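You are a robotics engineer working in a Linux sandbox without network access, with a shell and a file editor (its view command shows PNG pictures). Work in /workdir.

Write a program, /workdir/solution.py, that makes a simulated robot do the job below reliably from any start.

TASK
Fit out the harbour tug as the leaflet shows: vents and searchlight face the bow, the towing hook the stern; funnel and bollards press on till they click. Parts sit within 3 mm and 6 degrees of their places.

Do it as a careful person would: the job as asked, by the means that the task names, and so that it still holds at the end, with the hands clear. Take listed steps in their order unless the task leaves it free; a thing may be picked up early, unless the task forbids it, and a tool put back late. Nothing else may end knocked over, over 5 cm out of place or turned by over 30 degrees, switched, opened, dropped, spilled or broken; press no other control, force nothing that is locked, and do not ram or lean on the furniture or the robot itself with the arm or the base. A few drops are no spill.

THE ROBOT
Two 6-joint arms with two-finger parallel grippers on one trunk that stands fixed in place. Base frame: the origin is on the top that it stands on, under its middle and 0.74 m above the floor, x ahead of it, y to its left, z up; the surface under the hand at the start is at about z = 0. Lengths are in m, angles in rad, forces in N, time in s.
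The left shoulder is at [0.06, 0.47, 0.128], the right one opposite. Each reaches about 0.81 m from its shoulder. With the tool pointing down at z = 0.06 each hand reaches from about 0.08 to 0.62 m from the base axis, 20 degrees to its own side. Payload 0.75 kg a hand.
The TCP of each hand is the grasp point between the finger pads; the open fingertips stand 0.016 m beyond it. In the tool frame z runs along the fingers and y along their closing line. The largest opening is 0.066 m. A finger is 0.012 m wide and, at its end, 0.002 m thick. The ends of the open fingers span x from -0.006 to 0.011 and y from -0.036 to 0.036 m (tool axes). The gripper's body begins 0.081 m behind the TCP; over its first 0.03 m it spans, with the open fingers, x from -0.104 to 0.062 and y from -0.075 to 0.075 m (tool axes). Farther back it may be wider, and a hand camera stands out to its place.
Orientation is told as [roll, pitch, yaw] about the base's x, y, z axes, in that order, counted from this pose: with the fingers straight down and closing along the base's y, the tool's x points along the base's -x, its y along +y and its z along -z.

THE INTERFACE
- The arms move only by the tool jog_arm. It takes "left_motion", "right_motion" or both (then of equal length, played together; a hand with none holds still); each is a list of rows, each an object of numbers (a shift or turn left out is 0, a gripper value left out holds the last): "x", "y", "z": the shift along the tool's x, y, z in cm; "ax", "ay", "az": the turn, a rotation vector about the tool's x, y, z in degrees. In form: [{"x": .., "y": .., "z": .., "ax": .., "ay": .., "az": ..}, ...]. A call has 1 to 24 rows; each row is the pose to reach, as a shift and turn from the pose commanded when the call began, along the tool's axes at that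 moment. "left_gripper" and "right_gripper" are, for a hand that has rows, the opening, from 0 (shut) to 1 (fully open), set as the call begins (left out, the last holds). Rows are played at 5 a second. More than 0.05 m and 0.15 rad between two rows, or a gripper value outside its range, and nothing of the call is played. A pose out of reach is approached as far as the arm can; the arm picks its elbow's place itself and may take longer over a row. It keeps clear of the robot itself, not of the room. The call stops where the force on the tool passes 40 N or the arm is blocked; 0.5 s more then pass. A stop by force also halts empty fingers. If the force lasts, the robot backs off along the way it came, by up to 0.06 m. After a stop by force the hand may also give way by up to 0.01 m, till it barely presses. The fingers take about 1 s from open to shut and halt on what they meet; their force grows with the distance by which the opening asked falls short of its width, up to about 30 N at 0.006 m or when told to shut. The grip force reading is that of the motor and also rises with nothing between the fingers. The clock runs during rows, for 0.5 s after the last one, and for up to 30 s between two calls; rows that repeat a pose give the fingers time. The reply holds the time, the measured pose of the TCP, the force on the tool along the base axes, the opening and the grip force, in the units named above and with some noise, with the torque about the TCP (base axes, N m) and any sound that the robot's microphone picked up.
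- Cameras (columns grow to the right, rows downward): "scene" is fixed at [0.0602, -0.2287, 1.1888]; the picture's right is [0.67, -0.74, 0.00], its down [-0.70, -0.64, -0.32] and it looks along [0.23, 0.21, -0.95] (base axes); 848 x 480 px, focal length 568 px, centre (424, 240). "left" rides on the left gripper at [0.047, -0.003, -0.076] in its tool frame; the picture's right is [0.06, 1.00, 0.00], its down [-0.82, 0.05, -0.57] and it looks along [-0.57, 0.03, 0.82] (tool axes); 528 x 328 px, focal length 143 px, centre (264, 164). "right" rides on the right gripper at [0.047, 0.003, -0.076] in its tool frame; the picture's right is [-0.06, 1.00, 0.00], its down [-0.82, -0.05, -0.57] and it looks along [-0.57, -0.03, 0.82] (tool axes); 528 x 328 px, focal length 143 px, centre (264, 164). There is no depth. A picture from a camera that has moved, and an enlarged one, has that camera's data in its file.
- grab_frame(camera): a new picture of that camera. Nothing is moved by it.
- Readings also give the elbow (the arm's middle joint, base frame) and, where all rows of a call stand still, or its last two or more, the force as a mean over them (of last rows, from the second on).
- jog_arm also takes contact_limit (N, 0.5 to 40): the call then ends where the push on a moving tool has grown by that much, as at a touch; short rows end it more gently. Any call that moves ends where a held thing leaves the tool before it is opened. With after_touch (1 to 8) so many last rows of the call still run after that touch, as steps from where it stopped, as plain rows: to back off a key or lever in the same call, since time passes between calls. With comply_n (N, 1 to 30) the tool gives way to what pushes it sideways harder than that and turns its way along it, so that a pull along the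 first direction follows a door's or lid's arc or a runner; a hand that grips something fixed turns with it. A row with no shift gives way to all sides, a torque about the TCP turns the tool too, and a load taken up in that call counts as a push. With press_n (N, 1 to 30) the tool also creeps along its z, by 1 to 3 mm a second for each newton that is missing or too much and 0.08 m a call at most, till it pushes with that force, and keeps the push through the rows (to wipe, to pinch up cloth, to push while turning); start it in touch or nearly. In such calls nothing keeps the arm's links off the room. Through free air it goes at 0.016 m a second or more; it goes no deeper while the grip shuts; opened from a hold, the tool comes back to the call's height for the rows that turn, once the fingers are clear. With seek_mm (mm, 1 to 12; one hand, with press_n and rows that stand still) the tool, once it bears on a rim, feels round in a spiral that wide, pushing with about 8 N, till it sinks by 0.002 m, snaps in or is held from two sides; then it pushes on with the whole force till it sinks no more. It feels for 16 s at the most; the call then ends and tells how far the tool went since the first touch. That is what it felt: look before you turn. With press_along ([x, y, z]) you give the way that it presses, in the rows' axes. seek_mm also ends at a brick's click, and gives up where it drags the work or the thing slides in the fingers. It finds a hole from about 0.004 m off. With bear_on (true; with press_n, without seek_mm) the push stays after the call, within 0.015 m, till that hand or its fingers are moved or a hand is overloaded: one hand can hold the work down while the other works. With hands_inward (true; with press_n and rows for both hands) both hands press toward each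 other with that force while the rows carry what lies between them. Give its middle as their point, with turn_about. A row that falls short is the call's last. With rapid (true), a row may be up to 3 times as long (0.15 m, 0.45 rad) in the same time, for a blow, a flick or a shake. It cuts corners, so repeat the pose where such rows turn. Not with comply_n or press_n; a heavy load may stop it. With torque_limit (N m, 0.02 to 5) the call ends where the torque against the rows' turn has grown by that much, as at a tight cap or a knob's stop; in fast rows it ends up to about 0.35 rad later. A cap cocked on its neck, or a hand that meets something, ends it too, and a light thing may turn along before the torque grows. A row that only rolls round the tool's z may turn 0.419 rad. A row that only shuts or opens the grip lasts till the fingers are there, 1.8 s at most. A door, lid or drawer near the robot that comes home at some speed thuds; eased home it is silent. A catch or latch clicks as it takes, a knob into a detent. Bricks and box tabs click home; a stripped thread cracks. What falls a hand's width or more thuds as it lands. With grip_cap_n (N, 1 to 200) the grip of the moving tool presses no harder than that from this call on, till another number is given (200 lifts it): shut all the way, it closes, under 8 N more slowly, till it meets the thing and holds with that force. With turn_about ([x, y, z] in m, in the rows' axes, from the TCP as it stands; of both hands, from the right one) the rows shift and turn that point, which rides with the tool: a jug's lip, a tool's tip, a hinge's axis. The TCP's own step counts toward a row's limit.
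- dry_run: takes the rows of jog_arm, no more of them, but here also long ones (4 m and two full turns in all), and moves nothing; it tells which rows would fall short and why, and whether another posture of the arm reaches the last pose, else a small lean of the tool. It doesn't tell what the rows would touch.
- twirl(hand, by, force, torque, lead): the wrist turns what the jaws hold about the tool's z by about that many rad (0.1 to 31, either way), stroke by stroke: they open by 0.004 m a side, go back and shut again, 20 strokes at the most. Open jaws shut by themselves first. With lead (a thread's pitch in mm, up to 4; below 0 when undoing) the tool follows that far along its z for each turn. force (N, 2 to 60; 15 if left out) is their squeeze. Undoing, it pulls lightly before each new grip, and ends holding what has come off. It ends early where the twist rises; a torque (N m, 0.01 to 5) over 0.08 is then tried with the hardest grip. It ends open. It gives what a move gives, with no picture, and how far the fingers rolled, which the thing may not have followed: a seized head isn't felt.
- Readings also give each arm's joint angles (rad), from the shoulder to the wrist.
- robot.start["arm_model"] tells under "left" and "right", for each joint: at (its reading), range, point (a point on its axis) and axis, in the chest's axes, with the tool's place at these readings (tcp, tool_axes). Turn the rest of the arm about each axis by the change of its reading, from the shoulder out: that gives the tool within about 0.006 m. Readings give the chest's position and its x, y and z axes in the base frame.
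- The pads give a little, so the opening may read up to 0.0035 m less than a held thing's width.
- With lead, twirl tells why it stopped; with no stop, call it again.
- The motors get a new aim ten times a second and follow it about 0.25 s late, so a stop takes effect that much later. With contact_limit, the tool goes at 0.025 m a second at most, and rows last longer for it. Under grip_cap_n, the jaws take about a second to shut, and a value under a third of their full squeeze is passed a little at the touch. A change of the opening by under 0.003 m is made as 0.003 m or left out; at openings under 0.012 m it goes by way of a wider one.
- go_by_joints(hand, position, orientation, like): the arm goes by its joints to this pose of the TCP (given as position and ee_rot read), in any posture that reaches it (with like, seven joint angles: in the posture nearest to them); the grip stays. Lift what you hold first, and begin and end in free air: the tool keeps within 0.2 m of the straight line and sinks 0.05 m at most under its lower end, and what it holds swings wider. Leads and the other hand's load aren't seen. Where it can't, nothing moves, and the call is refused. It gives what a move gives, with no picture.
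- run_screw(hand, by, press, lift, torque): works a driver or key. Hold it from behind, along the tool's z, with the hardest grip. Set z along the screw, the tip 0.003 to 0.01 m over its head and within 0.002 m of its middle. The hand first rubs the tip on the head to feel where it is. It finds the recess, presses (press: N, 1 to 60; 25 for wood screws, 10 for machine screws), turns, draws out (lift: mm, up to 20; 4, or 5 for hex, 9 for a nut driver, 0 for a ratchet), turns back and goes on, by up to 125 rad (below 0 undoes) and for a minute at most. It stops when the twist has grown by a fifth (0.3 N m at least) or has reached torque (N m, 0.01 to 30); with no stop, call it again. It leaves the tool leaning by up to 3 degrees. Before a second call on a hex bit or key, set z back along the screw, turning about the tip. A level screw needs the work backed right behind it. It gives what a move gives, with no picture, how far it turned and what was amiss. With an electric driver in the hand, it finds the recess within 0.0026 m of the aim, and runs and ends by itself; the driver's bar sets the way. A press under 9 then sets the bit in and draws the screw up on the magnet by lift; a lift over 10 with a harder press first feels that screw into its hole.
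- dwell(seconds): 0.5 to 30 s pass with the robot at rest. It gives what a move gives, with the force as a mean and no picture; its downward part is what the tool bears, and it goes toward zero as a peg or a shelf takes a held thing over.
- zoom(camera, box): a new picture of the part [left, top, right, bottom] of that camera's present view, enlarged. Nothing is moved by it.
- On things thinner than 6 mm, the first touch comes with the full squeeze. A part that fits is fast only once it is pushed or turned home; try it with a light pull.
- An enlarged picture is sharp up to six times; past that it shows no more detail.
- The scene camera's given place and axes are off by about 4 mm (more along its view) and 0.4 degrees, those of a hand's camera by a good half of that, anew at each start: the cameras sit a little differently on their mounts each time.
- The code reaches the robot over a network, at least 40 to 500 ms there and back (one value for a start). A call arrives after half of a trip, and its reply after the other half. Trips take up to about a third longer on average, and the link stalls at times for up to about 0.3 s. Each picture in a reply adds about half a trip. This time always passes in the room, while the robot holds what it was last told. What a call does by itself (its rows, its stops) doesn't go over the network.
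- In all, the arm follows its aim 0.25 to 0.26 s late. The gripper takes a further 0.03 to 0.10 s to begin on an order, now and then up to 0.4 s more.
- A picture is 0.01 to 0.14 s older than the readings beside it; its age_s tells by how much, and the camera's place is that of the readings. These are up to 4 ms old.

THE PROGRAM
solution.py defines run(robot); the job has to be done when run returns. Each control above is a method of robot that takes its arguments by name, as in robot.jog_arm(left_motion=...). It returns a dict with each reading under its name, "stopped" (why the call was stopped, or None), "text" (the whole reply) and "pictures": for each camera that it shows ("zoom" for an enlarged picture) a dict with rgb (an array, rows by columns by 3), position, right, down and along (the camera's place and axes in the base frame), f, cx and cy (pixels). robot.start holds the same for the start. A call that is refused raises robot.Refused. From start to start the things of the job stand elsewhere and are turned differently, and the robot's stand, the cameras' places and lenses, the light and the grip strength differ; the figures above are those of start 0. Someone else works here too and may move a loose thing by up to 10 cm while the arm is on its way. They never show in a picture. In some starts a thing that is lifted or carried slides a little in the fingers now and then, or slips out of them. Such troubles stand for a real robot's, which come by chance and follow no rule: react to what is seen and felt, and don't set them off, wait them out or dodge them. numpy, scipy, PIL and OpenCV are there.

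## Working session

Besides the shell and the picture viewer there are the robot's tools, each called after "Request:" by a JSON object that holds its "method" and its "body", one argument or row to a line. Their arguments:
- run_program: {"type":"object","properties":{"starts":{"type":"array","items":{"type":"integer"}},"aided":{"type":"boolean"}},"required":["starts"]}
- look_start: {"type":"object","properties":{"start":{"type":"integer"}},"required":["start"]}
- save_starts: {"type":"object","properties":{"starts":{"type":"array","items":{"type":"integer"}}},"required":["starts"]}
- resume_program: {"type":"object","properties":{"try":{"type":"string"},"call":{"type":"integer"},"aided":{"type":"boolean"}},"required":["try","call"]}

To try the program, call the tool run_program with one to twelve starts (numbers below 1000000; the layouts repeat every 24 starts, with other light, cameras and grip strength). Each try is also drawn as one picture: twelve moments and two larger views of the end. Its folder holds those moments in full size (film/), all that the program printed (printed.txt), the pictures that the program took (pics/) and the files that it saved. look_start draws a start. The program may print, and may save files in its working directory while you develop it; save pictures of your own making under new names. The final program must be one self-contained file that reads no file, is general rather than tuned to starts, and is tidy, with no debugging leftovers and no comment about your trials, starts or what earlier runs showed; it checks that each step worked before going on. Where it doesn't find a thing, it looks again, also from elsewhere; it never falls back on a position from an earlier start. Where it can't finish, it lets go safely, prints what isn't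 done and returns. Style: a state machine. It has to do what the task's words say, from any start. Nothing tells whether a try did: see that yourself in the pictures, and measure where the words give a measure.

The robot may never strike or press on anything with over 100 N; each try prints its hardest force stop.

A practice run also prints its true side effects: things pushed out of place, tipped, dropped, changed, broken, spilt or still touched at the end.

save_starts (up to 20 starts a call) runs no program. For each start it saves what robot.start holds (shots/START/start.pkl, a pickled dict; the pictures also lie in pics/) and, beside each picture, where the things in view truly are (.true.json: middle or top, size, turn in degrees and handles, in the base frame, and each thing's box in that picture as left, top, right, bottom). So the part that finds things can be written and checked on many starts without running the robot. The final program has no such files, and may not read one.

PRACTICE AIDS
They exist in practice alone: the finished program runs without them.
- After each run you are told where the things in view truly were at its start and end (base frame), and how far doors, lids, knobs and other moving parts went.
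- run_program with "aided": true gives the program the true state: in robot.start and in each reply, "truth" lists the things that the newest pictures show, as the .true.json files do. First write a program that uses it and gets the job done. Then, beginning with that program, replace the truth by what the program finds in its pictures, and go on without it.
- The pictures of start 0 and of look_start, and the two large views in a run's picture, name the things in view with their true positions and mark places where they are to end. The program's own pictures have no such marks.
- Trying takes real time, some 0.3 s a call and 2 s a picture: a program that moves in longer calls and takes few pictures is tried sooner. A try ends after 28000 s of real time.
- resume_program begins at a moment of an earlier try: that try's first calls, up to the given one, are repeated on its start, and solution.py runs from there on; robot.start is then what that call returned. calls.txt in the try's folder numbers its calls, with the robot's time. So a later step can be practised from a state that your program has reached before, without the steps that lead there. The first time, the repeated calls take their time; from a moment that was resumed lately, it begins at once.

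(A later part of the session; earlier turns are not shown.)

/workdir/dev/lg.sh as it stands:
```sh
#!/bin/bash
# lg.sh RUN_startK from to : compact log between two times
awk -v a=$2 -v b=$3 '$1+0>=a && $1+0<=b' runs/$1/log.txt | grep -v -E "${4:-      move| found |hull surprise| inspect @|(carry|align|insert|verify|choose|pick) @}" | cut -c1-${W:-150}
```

```bash
cd /workdir; cat src/j_plan.py
```

```text
# ---------------------------------------------------------------- choosing grasps

LEAST_ROOM = -1.5 * MM
SPARE_OPENINGS = np.array([14, 9, 5.5]) * MM
PAD = frame([PAD_MIDDLE * MM, 0, 12 * MM])
# Where room is short the hand may stand askew to a part, which then turns in line with the pads as they close.
SKEW_ANGLES = np.array([(roll, twist) for roll in (0, 8, -8, 16, -16, 24, -24) for twist in (0, 14, -14, 28, -28)]) * DEG
SKEWS = PAD @ frames(np.zeros(3), spin(0, SKEW_ANGLES[:, 0]) @ spin(2, SKEW_ANGLES[:, 1])) @ inverse(PAD)
SKEW_COSTS = np.abs(SKEW_ANGLES) @ [9.0, 4.0] + np.maximum(np.abs(SKEW_ANGLES) - 20 * DEG, 0) @ [12.0, 12.0]
STAGING_COST, EASY_COST, HARD_COST = 3.0, 3.0, 8.5


def strain(arm, tools):
    """How awkward tool poses are for an arm; infinite where it can't take them."""
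    higher = tools.copy()
    higher[..., 2, 3] += 0.035
    slack = np.minimum(arm.chain.solve(tools)[1], arm.chain.solve(higher)[1])
    lean = np.arccos(np.clip(-tools[..., 2, 2], -1, 1))
    lowest = (tools[..., 2, :3] @ HAND_CORNERS.T).min(-1) + tools[..., 2, 3]
    reach = np.linalg.norm(tools[..., :2, 3] - arm.chain.base[:2, 3], axis=-1)
    cost = 0.6 * lean + 2 * lean ** 2 + 8 * np.maximum(0.25 - slack, 0) + 10 * np.maximum(reach - 0.56, 0)
    for failed in arm.shunned:
        near = np.linalg.norm(tools[..., :3, 3] - failed[:3, 3], axis=-1) < 0.025
        cost = cost + 2.5 * near * np.exp(8 * ((tools[..., :3, :3] * failed[:3, :3]).sum((-1, -2)) - 3))
    return np.where((slack > 0.02) & (lean < 95 * DEG) & (lowest > 0.008), cost, np.inf)


def tightness(room):
    return (np.maximum(6 * MM - room, 0) / (3 * MM)) ** 2


def girth(model, T):
    """The opening at which the finger blades just clear a part that has the pose T in the tool frame."""
    x, y, z = apply(T, model.points).T / MM
    back = FINGERTIP - z
    between = (back > -1) & (back < 35) & (np.abs(x - PAD_MIDDLE + 0.08 * back) < 6 + 0.28 * back)
    return 2 * (np.abs(y) - 0.1 * np.maximum(back, 0))[between].max(initial=0) * MM


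class Access:
    """How a hand gets at a part: the tool's pose, the opening, and shifts that lead away empty and loaded."""

    def __init__(self, arm, tool, grip, opening, empty, loaded, cost):
        self.arm, self.tool, self.grip, self.opening = arm, tool, grip, opening
        self.empty, self.loaded, self.cost = empty, loaded, cost


class Stance:
    """A pose in which a part is to be taken or left; it is seated if it fits into something there."""

    def __init__(self, room, kind, pose, seated=False, askew=False):
        self.room, self.kind, self.pose, self.seated, self.known = room, kind, pose, seated, {}
        self.skews, self.weight = len(SKEWS) if askew else 1, 1.5 if seated else 1.0

    def own_room(self, tools, opening, pose=None):
        """The least room between the hand and the part itself at each of the tool's poses."""
        model, tools = self.kind.model, inverse(self.pose if pose is None else pose) @ tools
        room = model.cover.distance(carried(tools, hand_at(opening)), 0.02).reshape(len(tools), -1) - 0.5 * HAND_ROOM
        if self.kind.slender:
            fingers = Cover([(solid, np.eye(4)) for solid in finger_solids(opening) + HAND_BODY])
            room = np.c_[room, fingers.distance(carried(np.linalg.inv(tools), model.points), 0.02).reshape(len(tools), -1)]
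        return room.min(1)

    def reachable(self, arm, tool, shifts):
        tools = frames(tool[:3, 3] + shifts, tool[:3, :3])
        postures, slack = arm.chain.solve(tools)
        return tools, np.where(slack > 0, self.room.for_links(arm, postures), -1)

    def leads_out(self, arm, tool, opening, load=None):
        """Whether the arm can rise into free air from a tool pose."""
        q = arm.chain.solve(tool)[0]
        return any(True for _ in Router(self.room, arm, [q], opening, load, 0.006).ways_up(q, 0.25))

    def way_empty(self, arm, tool, opening):
        """The least room on the way that frees the open hand, and its shift."""
        best = (LEAST_ROOM, None)
        for way in (-tool[:3, 2], UP, unit(UP - tool[:3, 2]))[:3 if tool[2, 2] > -0.99 else 1]:
            for length in (0.045, 0.03, 0.07, 0.1, 0.13):
                tools, links = self.reachable(arm, tool, np.outer(np.linspace(0, length, 9)[1:], way))
                own = self.own_room(tools, opening)
                room = min(links.min(), self.room.for_hand(tools, opening).min(), own.min() + 3 * MM)
                if room <= best[0] and length < 0.04:
                    break
                if room > best[0] and own[-1] > 0.009 and self.leads_out(arm, tools[-1], opening):
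                    best = (room, length * way)
                    break
            if best[0] > 5 * MM:
                break
        return best

    def way_loaded(self, arm, tool, grip, width):
        """The shifts that lift the part clear, sideways first if it lies under or hard by something."""
        sideways = [[reach * rot_z(turn)[:, 0] + 3 * MM * UP] for reach in (0.012, 0.025, 0.045)
                    for turn in np.arange(8) * np.pi / 4]
        held = tool @ grip
        start = self.room.for_load(held[None], self.kind.model, floor=False)[0]
        for first in [[]] + sideways * (not self.seated):
            corners = [0 * UP] + first + [sum(first) + (self.kind.entry * self.seated + 0.025) * UP]
            shifts = np.concatenate([np.linspace(a, b, 5)[1:] for a, b in zip(corners, corners[1:])])
            rooms = self.room.for_load(frames(held[:3, 3] + shifts, held[:3, :3]), self.kind.model, floor=False)
            if not self.seated and (rooms < np.minimum(start - 0.5 * MM + 0.1 * np.linalg.norm(shifts, axis=1), 3 * MM)).any():
                continue
            tools, links = self.reachable(arm, tool, shifts)
            if min(links.min(), self.room.for_hand(tools, width).min()) > LEAST_ROOM and self.leads_out(
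                    arm, tools[-1], width, (self.kind.model, grip)):
                return corners[1:]
        return None

    def blindness(self, arm, tool):
        """The cost of other things hiding the part's foot from the hand's camera, just before the part goes in."""
        points, lift = self.kind.model.points, (self.kind.entry + 0.02) * UP
        foot = apply(self.pose, points[points[:, 2] < 5 * MM][::4]) + lift
        return END_ON * self.room.cover.hides(foot, apply(tool, arm.lens()[:3, 3]) + lift).mean()

    def access(self, arm, tool, grip, width):
        """The best way for a hand to get at the part from a tool pose, to hold it with a grip, or None."""
        least = max(girth(self.kind.model, inverse(tool) @ self.pose), width)
        if not arm.load and (least > FULL_OPENING - 4 * MM or self.own_room(np.eye(4)[None], width + 3.2 * MM, grip)[0] < 0):
            return None
        spares = np.r_[22 * MM, SPARE_OPENINGS] if self.kind.slender and not self.seated else SPARE_OPENINGS
        openings, best, loaded = np.unique(np.clip(least + spares, 0.013, FULL_OPENING))[::-1], None, None
        blind = self.blindness(arm, tool) if self.seated else 0.0
        for opening in openings:
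            cost = (openings[0] - opening) / (0.57 * spares[0]) + blind
            shanks_shut = np.where(HAND_ROOM > 0, width, opening)
            room = min(self.room.for_hand(tool[None], spread_by)[0] for spread_by in (opening, shanks_shut))
            if room < LEAST_ROOM or best and best.cost <= cost + tightness(room):
                continue
            on_the_way, empty = self.way_empty(arm, tool, opening)
            loaded = loaded or empty is not None and self.way_loaded(arm, tool, grip, width)
            if loaded is None:
                return None
            cost += tightness(min(room, on_the_way)) + 1.5 * (len(loaded or ()) > 1)
            if empty is not None and (not best or cost < best.cost):
                best = Access(arm, tool, grip, opening, empty, loaded, cost)
        return best

    def best_access(self, arm, tools, grips, width, extras=0.0, bounds=None):
        """The best access from any of some tool poses, which have extra costs and are known to cost their bounds."""
        costs, best = strain(arm, tools) + extras, None
        bounds = costs if bounds is None else bounds
        for k in np.argsort(bounds)[:min(np.isfinite(bounds).sum(), 10)]:
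            if best and best.cost <= bounds[k] + 0.3:
                break
            access = self.access(arm, tools[k], grips[k], width)
            if access:
                access.cost += costs[k]
                best = access if not best or access.cost < best.cost else best
        return best

    def access_with(self, arm, grip, width):
        """The best access for a part that is held already."""
        tools = self.pose @ self.kind.equals @ inverse(grip)
        return self.best_access(arm, tools, [grip] * len(tools), width)

    def bounds(self, arm):
        """The least that each grasp can cost at each skew, by a rough check."""
        if arm not in self.known:
            tools = self.pose @ self.kind.grasps[:, None] @ SKEWS[:self.skews]
            costs = strain(arm, tools) + SKEW_COSTS[:self.skews]
            costs[self.seated & (self.kind.costs >= MAKESHIFT)] = np.inf
            near = np.isfinite(costs)
            openings = np.broadcast_to(self.kind.widths[:, None], near.shape)[near] + SPARE_OPENINGS[-1]
            rooms = self.room.roughly_for_hand(tools[near], np.minimum(openings, FULL_OPENING))
            costs[near] += np.where(rooms > LEAST_ROOM, tightness(rooms), np.inf)
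            self.known[arm] = costs
        return self.known[arm]

    def family_bounds(self, arm):
        """For each grasp that heads a family, the least that any grasp in it can cost."""
        bounds = np.full(len(self.kind.grasps), np.inf)
        np.minimum.at(bounds, self.kind.families, self.weight * self.bounds(arm).min(1))
        return bounds

    def family_access(self, arm, family):
        if (arm, family) not in self.known:
            members = self.kind.families == family
            grasps = self.kind.grasps[members]
            self.known[arm, family] = self.best_access(
                arm, (self.pose @ grasps[:, None] @ SKEWS[:self.skews]).reshape(-1, 4, 4),
                np.repeat(np.linalg.inv(grasps), self.skews, 0), self.kind.widths[family],
                np.tile(SKEW_COSTS[:self.skews], len(grasps)), self.bounds(arm)[members].ravel())
        return self.known[arm, family]


class Move:
    """One pick and place with a grasp of a certain family."""

    def __init__(self, thing, target, family, take, leave):
        self.thing, self.target, self.take, self.leave = thing, target, take, leave
        self.arm, self.width = take.arm, thing.kind.widths[family]
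        self.worst_leave = leave.cost + 2 * EASY_COST / target.weight
        self.cost = thing.kind.costs[family] + take.cost + target.weight * leave.cost


def by_cost(arms, stances, most):
    """Arms and families of grasps, in the order of the least that they can cost at all of some stances."""
    bounds = np.array([sum(stance.family_bounds(arm) for stance in stances) + stances[0].kind.costs for arm in arms])
    for index in np.argsort(bounds, axis=None)[:min(most, np.isfinite(bounds).sum())]:
        yield bounds.flat[index], arms[index // bounds.shape[1]], index % bounds.shape[1]


def best_move(arms, thing, source, target, limit=np.inf):
    """The cheapest move between two stances that costs less than the limit, or None."""
    best = None
    for bound, arm, family in by_cost(arms, (source, target), 80):
        if bound >= (best.cost - 0.3 if best else limit):
            break
        take = source.family_access(arm, family)
        leave = take and target.family_access(arm, family)
        move = leave and Move(thing, target, family, take, leave)
        if move and move.cost < (best.cost if best else limit):
            best = move
    return best


def workable(arms, stance, count):
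    """Some arms and families of grasps that can get at a stance, with their costs, the cheapest first."""
    found = []
    for bound, arm, family in by_cost(arms, [stance], 120):
        if len(found) >= count and bound > min(entry[0] for entry in found) - 0.3:
            break
        access = stance.family_access(arm, family)
        if access:
            found.append((access.cost + stance.kind.costs[family], arm, family))
    return sorted(found, key=lambda entry: entry[0])[:count]


def least_cost(arms, stance):
    return min((cost for cost, _, _ in workable(arms, stance, 1)), default=np.inf)


def source_of(arms, room, thing):
    """A part's stance where it is, with skewed grasps if no plain one is easy."""
    plain = Stance(room, thing.kind, thing.pose)
    return plain if least_cost(arms, plain) < EASY_COST else Stance(room, thing.kind, thing.pose, askew=True)


def free_places(site, thing, keep_clear):
    """Some places spread over the open table where a part could be left, and what speaks against each."""
    places = np.stack(np.meshgrid(np.arange(0.03, 0.53, 0.02), np.arange(-0.42, 0.43, 0.02), [0.0]), -1).reshape(-1, 3)
    hull, cover = site.hull()[:3, 3], Cover(site.solids([thing]) + list(keep_clear))
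    places = places[(places[:, 0] < hull[0] + 0.05) | (np.abs(places[:, 1] - hull[1]) > 0.25)]
    radius = np.linalg.norm(thing.model.size[:2]) / 2
    spare = np.min([cover.distance(places + z * UP, radius + 0.08) for z in (0.012, 0.04, 0.07)], 0) - radius
    costs = np.where(spare > 0.012, 25 * (0.08 - spare) + np.linalg.norm(places - thing.middle(), axis=1), np.inf)
    reach = np.linalg.norm([places - arm.chain.base[:3, 3] for arm in site.rig.arms.values()], axis=2).min(0)
    costs += 30 * np.maximum(reach - 0.47, 0)
    found = []
    while len(found) < 10 and np.isfinite(costs.min()):
        found.append((costs.min(), places[costs.argmin()]))
        costs[np.linalg.norm(places - found[-1][1], axis=1) < 0.09] = np.inf
    return found


def stages(site, thing, rest, stances, keep_clear):
    """Poses of a part in one rest on the open table, each with the least that moves to some stances can cost."""
    kind, places = thing.kind, free_places(site, thing, keep_clear)
    turns = spin(2, np.arange(12) * np.pi / 6 / (kind.turns if abs(rest[2, 2]) > 0.99 else 1))
    poses = np.array([frame(place, turn) @ rest for _, place in places for turn in turns]).reshape(-1, 4, 4)
    tools = rest @ kind.grasps
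    clear = (tools[:, 2, 2] < 0.1) & (Room([]).roughly_for_hand(tools, kind.widths + SPARE_OPENINGS[-1]) > LEAST_ROOM)
    least = np.full((len(stances), len(poses)), np.inf)
    for arm in site.rig.arms.values():
        bounds = np.array([stance.family_bounds(arm) + kind.costs for stance in stances])[:, kind.families]
        useful = clear & np.isfinite(bounds).any(0)
        strains = strain(arm, poses[:, None] @ kind.grasps[useful])
        least = np.minimum(least, (bounds[:, None, useful] + strains).min(2, initial=np.inf))
    costs = least.sum(0) + np.repeat([cost for cost, _ in places], len(turns))
    return [(cost, pose) for cost, pose in zip(costs, poses) if cost < np.inf]


def move_by_stages(site, thing, source, target, limit=np.inf, keep_clear=()):
    """The first of two moves that take a part to its target by way of the table, and their cost together."""
    kind, arms, best = thing.kind, list(site.rig.arms.values()), None
    rests = [rest for rest in kind.rests if rest[2, 2] > (-0.2 if thing.fallen() or kind.clicks else 0.9)]
    found = [entry for rest in rests for entry in stages(site, thing, rest, (source, target), keep_clear)]
    tried = []
    for bound, pose in sorted(found, key=lambda entry: entry[0]):
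        if len(tried) > (5 if best else 15) or bound > limit + 0.5:
            break
        if sum(gap(pose, other)[0] < 0.03 for other in tried) < 3:
            tried.append(pose)
            second = best_move(arms, thing, Stance(target.room, kind, pose), target, limit)
            first = second and best_move(arms, thing, source, Stance(source.room, kind, pose), limit - second.cost)
            if first:
                best, limit = first, first.cost + second.cost
    return best, limit


def move_aside(site, thing, source, keep_clear=()):
    """A move that takes a part to a free place, as upright as it can be turned."""
    for rest in sorted(thing.kind.rests, key=lambda rest: -rest[2, 2]):
        for _, pose in sorted(stages(site, thing, rest, [source], keep_clear), key=lambda entry: entry[0])[:24:4]:
            move = best_move(list(site.rig.arms.values()), thing, source, Stance(source.room, thing.kind, pose))
            if move:
                return move
    return None


def plan(site, kind):
    """The next move that brings a part of a kind toward a slot, what it costs to get there, and the slot."""
    arms, best = list(site.rig.arms.values()), (None, np.inf, None)
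    sources = {thing: source_of(arms, Room(site.solids([thing])), thing) for thing in site.loose(kind)}
    room = Room(site.solids(list(sources)))
    targets = {slot: Stance(room, kind, site.place_of(slot), True) for slot in site.slots_for(kind)}
    pairs = [(thing, slot, (sources[thing], targets[slot])) for thing in sources for slot in targets]
    pairs.sort(key=lambda pair: min((bound for bound, _, _ in by_cost(arms, pair[2], 1)), default=np.inf))
    for thing, slot, (source, target) in pairs:
        move = best_move(arms, thing, source, target, best[1] - 0.3)
        best = (move, move.cost, slot) if move else best
    for thing, slot, (source, target) in pairs:
        staging = STAGING_COST * (1 + thing.moves)
        if best[1] < staging + 4 * kind.clicks or best[0] and not best[0].target.seated:
            break
        move, cost = move_by_stages(site, thing, source, target, best[1] - staging)
        best = (move, cost + staging, slot) if move else best
    return best


def fetch(site, thing, keep_clear=()):
    """A move that takes a part to where it will be easy to fit from."""
    slot = site.slots_for(thing.kind)[-1]
    source = source_of(list(site.rig.arms.values()), Room(site.solids([thing])), thing)
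    target = Stance(Room(site.solids([thing], slot)), thing.kind, site.place_of(slot), True)
    return move_by_stages(site, thing, source, target, np.inf, keep_clear)[0] or move_aside(site, thing, source, keep_clear)


def make_room(site, thing):
    """A move that takes away a loose part which keeps the hand from another, if that helps much."""
    arms, others = list(site.rig.arms.values()), [other for other in site.loose() if other is not thing]
    alone = source_of(arms, Room(site.solids(site.loose())), thing)
    now = least_cost(arms, source_of(arms, Room(site.solids([thing])), thing))
    for cost, arm, family in workable(arms, alone, 4):
        take = alone.family_access(arm, family)
        tools = frames(take.tool[:3, 3] + np.linspace(0 * UP, take.empty, 6), take.tool[:3, :3])
        rooms = [Room(other.model.placed(other.pose)).for_hand(tools, take.opening, floor=False).min() for other in others]
        swept_out = [(solid, tool) for tool in tools[::5] for solid in HAND_BODY + finger_solids(take.opening)]
        for k in np.argsort(rooms) if cost < now - STAGING_COST else ():
            move = rooms[k] < 5 * MM and fetch(site, others[k], swept_out)
            if move and move.take.cost < now:
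                return move
    return None


def forestall(site, thing):
    """A move that is needed now because the parts fitted meanwhile would keep the hand from a part, or None."""
    arms, slot = list(site.rig.arms.values()), site.slots_for(thing.kind)[-1]
    gone = [other for other in site.loose() if site.slots_for(other.kind)[-1].step < slot.step] + [thing]
    later = least_cost(arms, source_of(arms, Room(site.solids(gone, slot)), thing))
    if later < EASY_COST + 1:
        return None
    now = least_cost(arms, source_of(arms, Room(site.solids([thing])), thing))
    alone = least_cost(arms, source_of(arms, Room(site.solids(site.loose())), thing))
    move = alone < later - STAGING_COST and (make_room(site, thing) or now < later - 1 and fetch(site, thing))
    return move or later > HARD_COST and (fetch(site, thing) or shove_aside(site, thing)) or None


def place_for_load(site, arm, width):
    """A stance on the open table, and its access, in which the part can be left that an arm holds; or None."""
    thing, room = arm.load, Room(site.solids())
    places, hanging = free_places(site, thing, ()), frame(axes=DOWNWARD) @ thing.grip
    lowest = min(apply(hanging, thing.model.points)[:, 2].min(), -(FINGERTIP + 2) * MM)
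    for rest in sorted(thing.kind.rests, key=lambda rest: -rest[2, 2]) + [shifted(hanging, -lowest * UP)]:
        poses = np.array([frame(place, turn) @ rest for _, place in places for turn in spin(2, np.arange(12) * np.pi / 6)])
        strains = strain(arm, poses[:, None] @ thing.kind.equals @ inverse(thing.grip)).min(1)
        costs = strains + np.repeat([cost for cost, _ in places], 12)
        for k in np.argsort(costs)[:min(8, (strains < 2 * EASY_COST).sum())]:
            stance = Stance(room, thing.kind, poses[k])
            access = stance.access_with(arm, thing.grip, width)
            if access:
                return stance, access
    return None


def way_back(site, move):
    """A stance, and its access, in which a held part goes back to where it was taken from."""
    take, grip = move.take, move.thing.grip
    return (Stance(Room(site.solids()), move.thing.kind, take.tool @ grip),
            Access(take.arm, take.tool, grip, take.opening, take.empty, take.loaded, take.cost))


def pointing(tips, leans):
    """Tool poses that bring the shut fingertips to a point, in many turns at each of some leans."""
    turns = np.arange(12) * np.pi / 6
    axes = np.array([rot_z(turn) @ rot_y(lean) @ rot_z(twist - turn) @ DOWNWARD
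                     for lean in leans for turn in (turns[:1] if lean == 0 else turns) for twist in turns])
    return frames(tips - axes @ [PAD_MIDDLE * MM, 0, FINGERTIP * MM], axes)


def rough_cost(room, arm, tools, opening=0.0):
    """Roughly what it costs to hold the empty hand at each of some tool poses."""
    costs = strain(arm, tools)
    near = np.isfinite(costs)
    rooms = room.roughly_for_hand(tools[near], np.full(near.sum(), opening))
    costs[near] += np.where(rooms > LEAST_ROOM, tightness(rooms), np.inf)
    return costs


def way_to_press(site, thing):
    """The best access for shut fingers to the top of a part that stands in its seat, or None."""
    top = apply(thing.pose, thing.kind.crown)
    tools, stance, found = pointing(top, (0, 0.12, 0.25)), Stance(Room(site.solids([thing])), thing.kind, thing.pose), []
    for arm in site.rig.arms.values():
        costs = rough_cost(stance.room, arm, tools) + np.linalg.norm(top - arm.chain.base[:3, 3]) * 4
        for k in np.argsort(costs)[:min(6, np.isfinite(costs).sum())]:
            room, empty = stance.way_empty(arm, shifted(tools[k], 6 * MM * UP), 0.0)
            if empty is not None:
                found.append(Access(arm, tools[k], None, 0.0, empty, None, costs[k] + tightness(room)))
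    return min(found, key=lambda access: access.cost, default=None)


class Shove:
    """A slide of a part along the table by shut fingers, which follow the loaded shifts of their access."""

    def __init__(self, thing, take):
        self.thing, self.take, self.arm = thing, take, take.arm


def shoves(site, thing, room):
    """The slides for which a part has room, each with how freely a hand can come down on where it ends."""
    least = min(room.for_load(thing.pose[None], thing.model, floor=False)[0] - MM, 3 * MM)
    for way in spin(2, np.arange(16) * np.pi / 8)[:, :, 0]:
        slides = np.outer(np.arange(1, 11) * 0.01, way)
        free = room.for_load(frames(thing.pose[:3, 3] + slides, thing.pose[:3, :3]), thing.model, floor=False) > least
        for slide in slides[np.cumprod(free & on_table(thing.middle() + 1.5 * slides)) > 0][3::3]:
            tools = pointing((thing.middle() + slide) * [1, 1, 0] + 0.008 * UP, (0, 0.3))
            costs = np.min([rough_cost(room, arm, tools, 0.05) for arm in site.rig.arms.values()], 0)
            yield slide, np.exp(-costs / EASY_COST).mean()


def shove_aside(site, thing):
    """A shove that takes a part to where it should be easier to get hold of, or None."""
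    room, points, found = Room(site.solids([thing])), apply(thing.pose, thing.model.points), []
    low = points[points[:, 2] < 0.028]
    for slide, freedom in shoves(site, thing, room):
        way, middle = unit(slide), low.mean(0) * [1, 1, 0]
        tools = pointing(middle + (((low - middle) @ way).min() - 0.011) * way + 6 * MM * UP, (0, 0.25, 0.5, 0.75))
        for arm in site.rig.arms.values() if freedom > 0 else ():
            costs = rough_cost(room, arm, tools) - np.log(freedom) * 2 - 1.5 * tools[:, :3, 2] @ way
            for k in np.argsort(costs)[:min(6, np.isfinite(costs).sum())]:
                path = frames(tools[k, :3, 3] + np.linspace(0, slide + 5 * MM * way, 6), tools[k, :3, :3])
                found.append((costs[k] + rough_cost(room, arm, path).max(), arm, path))
    stance = Stance(room, thing.kind, thing.pose)
    for cost, arm, path in sorted((entry for entry in found if entry[0] < np.inf), key=lambda entry: entry[0])[:40]:
        slide = path[-1, :3, 3] - path[0, :3, 3]
        if room.for_hand(path, 0.0).min() > LEAST_ROOM and stance.own_room(path[:1], 0.0)[0] > 2 * MM:
            first = stance.way_empty(arm, path[0], 0.0)[1]
            last = Stance(room, thing.kind, shifted(thing.pose, slide)).way_empty(arm, path[-1], 0.0)[1]
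            if first is not None and last is not None:
                back = slide - 4 * MM * unit(slide)
                return Shove(thing, Access(arm, path[0], None, 0.0, first, [slide, back, back + last], cost))
    return None
```

```bash
cd /workdir; W=220 dev/lg.sh 035_start2025 0 160 | head -80; echo ...; W=220 dev/lg.sh 035_start2025 470 930 'bear|ground|grip sup|seated True' | head -150; ls runs/035_start2025 runs/035_start2025/ck | head -120
```

```text
   0.0 wake @0
   8.4 find_hull @4
   8.4 measure @5
  52.7 survey @27
 140.9 plan_move @89
 140.9 approach @89 drive motor left w21 [8d o14 c1.6 side sk0|7d o14 c0.1] seat [393. 237.  14.]
 146.1    #64 confirm drive motor sup0.77 n241 tint0.68 sh1.00 s140 [ 1.8 -0.8  1.4 -0.2 -0.3  0.1]
 155.1    grasp True drive motor w 19.6 of 21.0
 160.0    #65 grip sup0.81 n349 tint0.34 sh1.00 s104 [-0.2 -0.1 -0.5 -0.3  0.1 -0.1] w 19.6
 160.0    ground [-0.2  0.1  0.1 -0.  -0.  -0. ]
...
 471.3       move [-0.  -0.2  0.  -0.2 -0.   0. ] push 2 [-7.8, -9.1, 1.6]
 474.3       move [ 0.3 -1.  -1.3 -0.3 -0.   0.1]  
 475.3       move [ 0.2  0.4  1.   0.2 -0.1 -0.1]  
 476.7       move [-0.1 -0.2  0.5  0.3 -0.4 -0.1]  
 476.7 verify @290
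 476.7    #119 hull surprise [ 0.   0.1 -0.4  0.   0.   0. ] rest [ 0.   0.1 -0.3  0.   0.   0. ]
 476.7 choose @292
 476.7 review @292
 480.6 verify @293
 480.6    #121 hull surprise [-0.1  0.1  0.1 -0.   0.   0.2] rest [-0.  -0.   0.1 -0.  -0.   0.1]
 480.6 choose @295
 480.6 review @295
 483.6 verify @296
 483.6    #123 hull surprise [ 0.  -0.1  0.2 -0.  -0.  -0.1] rest [ 0.  -0.1  0.1 -0.  -0.  -0. ]
 483.6 choose @298
 483.6 plan_move @298
 483.6 approach @298 bollard left w12 [0d o14 c0.0 sk0|0d o14 c0.0] stage [426. 319.   8.]
 495.6    #125 confirm bollard sup0.57 n144 tint0.86 sh1.00 s68 [-1.7  0.4 -0.2 -0.1 -0.1  0.1]
 495.6 pick @301
 497.4       move [ 0.8  0.  -0.2  0.1 -0.2 -0. ]  
 498.8       move [-0.   0.4  0.5 -0.  -0.3 -0. ]  
 499.9       move [ 0.9 -0.   0.1 -0.  -0.3 -0. ]  
 504.5    grasp True bollard w 11.4 of 12.0
 505.9       move [ 0.9 -0.   0.8 -0.  -0.3 -0. ]  
 505.9 carry @307
 509.3 align @308
 509.3 set_down @310
 511.6       move [ 0.6 -0.   0.9  0.1 -0.  -0.1]  
 512.9       move [-0.6  0.4  1.   0.1 -0.2 -0.1] push 1 [3.6, -1.7, 13.2]
 513.9       move [-0.7  0.7  0.1 -0.   0.2 -0. ] push 0 [-11.3, 4.9, 1.8]
 517.2       move [ 0.  -0.3 -0.3  0.1  0.1 -0.1]  
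 517.2 choose @315
 517.2 plan_move @315
 517.2 approach @315 bollard left w12 [52d o14 c3.4 sk0|38d o14 c1.5] seat [430. 320.   7.]
 521.1    #128 confirm bollard sup0.86 n132 tint0.81 sh1.00 s94 [ 1.9 -2.   0.6 -0.1  0.  -0.4]
 521.1 pick @317
 522.9       move [-0.1  0.7 -0.3 -0.1  0.   0.2]  
 524.1       move [ 0.4  0.1  0.2  0.1 -0.3 -0.1]  
 525.2       move [ 0.3  0.8 -0.2  0.1 -0.4 -0.1]  
 529.5    grasp True bollard w 13.4 of 12.0
 531.0       move [ 0.8  0.5 -0.3  0.1  0.2  0.1]  
 531.0 carry @323
 535.9 align @324
 535.9    #130 hull surprise [ 0.1  0.1  0.3 -0.  -0.   0.1] rest [ 0.   0.1  0.2 -0.  -0.   0.1]
 535.9 insert @326
 538.2       move [-0.5 -0.2 -0.9  0.   0.3  0.1]  
 539.4       move [ 0.   0.  -2.2  0.3  0.   0.1] push 2 [1.0, -2.5, 8.6]
 541.3       move [ 0.2 -0.2  0.1 -0.2 -0.1  0. ] push 5 [-0.9, 3.1, 8.2]
 541.3    TRY bollard True 1 [ 0.  -0.   0.3  0.3  0.5  0.1] rise 0.5 lean 37
 543.0       move [ 0.  -0.1  0.1  0.1 -0.1 -0. ] push 2 [0.3, -2.4, 1.8]
 546.3       move [ 0.2 -0.7  0.4 -0.1  0.2 -0.1]  
 546.3 verify @333
 546.3    #132 hull surprise [ 0.1  0.1 -0.2  0.   0.  -0.1] rest [ 0.   0.  -0.1  0.  -0.  -0. ]
 546.3 press @335
 553.6       move [ 0.5 -0.6 -0.8  0.2 -0.1 -0.1]  
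 553.6    #134 hull surprise [ 0.1 -0.1 -0.1 -0.  -0.  -0. ] rest [ 0.1 -0.1 -0.1 -0.  -0.  -0. ]
 555.9       move [-0.4 -0.  -0.5  0.1 -0.  -0.2]  
 557.1       move [-0.5 -0.3  1.4 -0.   0.1 -0. ] push 4 [1.7, -2.2, 15.7]
 558.9    HEAR True press
 558.9    TEXT heard: snap
 558.9       move [-0.6  0.5 -0.5 -0.   0.1 -0. ] push 9 [6.7, -6.1, 19.3]
 558.9    click True bollard F 19
 560.4       move [ 0.1  0.1  0.8  0.2  0.1 -0.1]  
 561.7       move [-0.7  0.8  0.   0.1  0.  -0.1]  
 563.9 verify @344
 563.9    #135 hull surprise [-0.1 -0.1 -0.   0.   0.  -0. ] rest [-0.1 -0.  -0.   0.   0.  -0. ]
 563.9 choose @346
 563.9 plan_move @346
 563.9 approach @346 bollard right w12 [15d o6 c2.4 sk0|0d o14 c0.0] stage [ 296. -186.    7.]
 576.6    #137 confirm bollard sup0.73 n141 tint0.76 sh1.00 s77 [-0.8 -0.5 -0.6  0.1  0.2  0.1]
 576.6 pick @349
 578.5       move [-0.6  0.5 -1.2  0.1 -0.  -0.2]  
 581.3       move [ 0.3 -0.5  0.9 -0.3  0.1  0.1]  
 582.5       move [ 0.7 -0.8 -0.8 -0.3  0.1  0. ]  
 586.4    grasp True bollard w 13.4 of 12.0
 587.8       move [-1.1 -0.8 -0.3  0.  -0.   0.1]  
 587.8 carry @356
 593.6 align @357
 593.6 set_down @359
 595.7       move [-0.9  0.2 -0.3 -0.1  0.2  0.1]  
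 597.0       move [-1.  -0.3  0.3 -0.1 -0.   0. ] push 1 [0.4, 3.1, 13.4]
 598.0       move [-0.9 -0.3  0.  -0.   0.1 -0.1] push 0 [-5.0, -10.4, 4.7]
 601.3       move [ 0.3  0.5  0.1 -0.1 -0.1 -0. ]  
 601.3 choose @364
 601.3 plan_move @364
 601.3 approach @364 bollard right w12 [52d o15 c3.4 sk0|37d o10 c2.6] seat [ 210. -140.    7.]
 606.5    #140 confirm bollard sup0.81 n133 tint0.82 sh1.00 s86 [-0.1  2.   0.5  0.   0.1  0.1]
 606.5 pick @366
 608.1       move [-0.3 -0.6 -0.9 -0.1  0.  -0.1]  
 609.4       move [ 0.6 -0.4  0.1 -0.2 -0.2 -0.3]  
 610.6       move [ 0.1 -0.5 -0.3  0.1  0.1 -0.1]  
 615.1    grasp True bollard w 13.3 of 12.0
 616.4       move [-0.  -0.1 -0.4 -0.3  0.1 -0.2]  
 616.4 carry @372
 622.0 align @373
 622.0    #142 hull surprise [-0.9 -0.2  0.2 -0.1  0.1 -0. ] rest [-0.5 -0.1  0.1 -0.   0.1 -0. ]
 622.0 insert @375
 624.4       move [ 0.8  0.4 -0.1 -0.1  0.2 -0.1]  
 625.7       move [-0.   0.1 -0.2 -0.   0.1 -0.1]  
 627.1       move [ 0.3 -0.1 -2.4 -0.   0.1 -0.2] push 2 [-1.1, -0.2, 7.0]
 629.0       move [ 0.2  0.4 -0.1  0.1 -0.1  0. ] push 5 [6.8, 4.5, 9.3]
 629.0    TRY bollard True 1 [ 0.9  0.2  0.2 -0.1 -0.7 -0.2] rise 0.3 lean 37
 630.6       move [ 0.7  0.3  0.2  0.2 -0.3 -0.2] push 2 [15.2, 10.9, 1.2]
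 633.7       move [-0.   0.1 -1.5 -0.1 -0.1  0. ]  
 633.7 verify @383
 633.7    #144 hull surprise [ 0.4  0.2 -0.3  0.  -0.1 -0.1] rest [ 0.3  0.1 -0.2 -0.  -0.  -0.1]
 633.7 press @385
 636.8       move [-1.1  0.5  1.   0.2 -0.1  0.2]  
 636.8    #146 hull surprise [-0.5  0.1 -0.2  0.   0.1  0. ] rest [-0.4  0.1 -0.2  0.   0.1  0. ]
 638.9       move [ 0.9 -0.7  0.6 -0.1 -0.1  0. ]  
 639.9       move [ 0.7 -0.2 -0.1 -0.1  0.   0. ]  
 641.4       move [ 0.4  0.2  0.5  0.1 -0.1 -0.1] push 4 [2.5, 1.7, 16.1]
 643.2    HEAR True press
 643.2    TEXT heard: snap
 643.2       move [ 0.  -0.5 -0.4  0.1 -0.1  0.1] push 9 [2.1, 3.0, 20.4]
 643.2    click True bollard F 20
 644.5       move [ 0.4 -0.4  0.8  0.1 -0.1 -0.1]  
 645.9       move [ 0.4 -0.   0.4  0.1 -0.1 -0.1]  
 648.1 verify @394
 648.1    #147 hull surprise [ 0. -0.  0. -0. -0.  0.] rest [ 0. -0.  0. -0. -0.  0.]
 648.1 choose @396
 648.1 plan_move @396
 648.1 approach @396 bollard left w12 [8d o14 c0.1 sk0|8d o14 c0.2] stage [249.  46.   8.]
 661.9    #149 confirm bollard sup0.85 n154 tint0.90 sh1.00 s103 [-0.8  0.4 -0.4  0.   0.   0.1]
 661.9 pick @399
 663.7       move [-0.4 -0.3  0.1 -0.   0.2 -0.1]  
 665.3       move [-0.2  0.8 -0.3  0.  -0.2  0. ]  
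 666.3       move [-0.4 -0.3 -0.4 -0.  -0.1 -0.1]  
 670.6    grasp True bollard w 11.4 of 12.0
 672.0       move [ 0.8 -0.5  0.4 -0.  -0.1  0.1]  
 672.0 carry @405
 675.3 align @406
 675.3 set_down @408
 677.4       move [ 0.8 -0.4 -0.1 -0.3 -0.2 -0.2]  
 679.0       move [-0.1 -0.7  0.5 -0.1  0.2  0.2] push 1 [-0.1, 0.2, 9.6]
 680.1       move [-0.2 -0.8  0.1 -0.2 -0.1 -0. ] push 0 [-0.4, -12.5, -2.8]
 683.4       move [ 0.4 -0.2  1.1 -0.4  0.1 -0.1]  
 683.4 choose @413
 683.4 plan_move @413
 683.4 approach @413 bollard left w12 [52d o14 c3.4 sk0|37d o10 c2.7] seat [ 70. 140.   7.]
 693.3    #152 confirm bollard sup0.80 n121 tint0.67 sh1.00 s76 [-1.9 -2.9  0.3 -0.1 -0.1  0.5]
 693.3 approach @416 bollard left w12 [52d o14 c3.2 sk0|37d o10 c2.7] seat [ 68. 137.   8.]
 696.6    #153 confirm bollard sup0.88 n131 tint0.78 sh1.00 s93 [-0.3  0.4 -0.1 -0.  -0.  -0.1]
 696.6 pick @418
 698.4       move [ 0.5 -0.5 -0.2  0.   0.   0.1]  
 699.8       move [ 0.1  0.1  0.6  0.1 -0.1 -0.1]  
 701.0       move [ 0.9  0.2 -0.   0.1 -0.1 -0. ]  
 705.5    grasp True bollard w 13.3 of 12.0
 706.8       move [-0.1  1.  -0.  -0.2 -0.2  0.1]  
 706.8 carry @424
runs/035_start2025:
calls.txt
ck
d
events.txt
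film
film.png
log.txt
moves.pkl
pics
printed.txt
solution.py

runs/035_start2025/ck:
0027_survey.pkl
0089_choose.pkl
0099_align.pkl
0110_verify.pkl
0112_choose.pkl
0122_align.pkl
0138_verify.pkl
0140_choose.pkl
0149_align.pkl
0160_verify.pkl
0162_choose.pkl
0171_align.pkl
0183_verify.pkl
0185_choose.pkl
0187_verify.pkl
0189_choose.pkl
0189_verify.pkl
0191_choose.pkl
0194_verify.pkl
0196_choose.pkl
0197_verify.pkl
0199_choose.pkl
0204_look_about.pkl
0207_choose.pkl
0207_search_deck.pkl
0220_align.pkl
0227_choose.pkl
0239_look_about.pkl
0243_choose.pkl
0243_search_deck.pkl
0253_align.pkl
0266_verify.pkl
0268_choose.pkl
0279_align.pkl
0290_verify.pkl
0292_choose.pkl
0293_verify.pkl
0295_choose.pkl
0296_verify.pkl
0298_choose.pkl
0308_align.pkl
0315_choose.pkl
0324_align.pkl
0333_verify.pkl
0344_verify.pkl
0346_choose.pkl
0357_align.pkl
0364_choose.pkl
0373_align.pkl
0383_verify.pkl
0394_verify.pkl
0396_choose.pkl
0406_align.pkl
0413_choose.pkl
0426_align.pkl
0435_verify.pkl
0447_verify.pkl
0449_choose.pkl
0456_choose.pkl
0462_choose.pkl
0468_choose.pkl
0474_choose.pkl
0480_choose.pkl
0486_choose.pkl
0492_choose.pkl
0498_choose.pkl
0504_choose.pkl
0510_choose.pkl
0516_choose.pkl
0522_choose.pkl
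0528_choose.pkl
0534_choose.pkl
0540_choose.pkl
0546_choose.pkl
start.pkl
```

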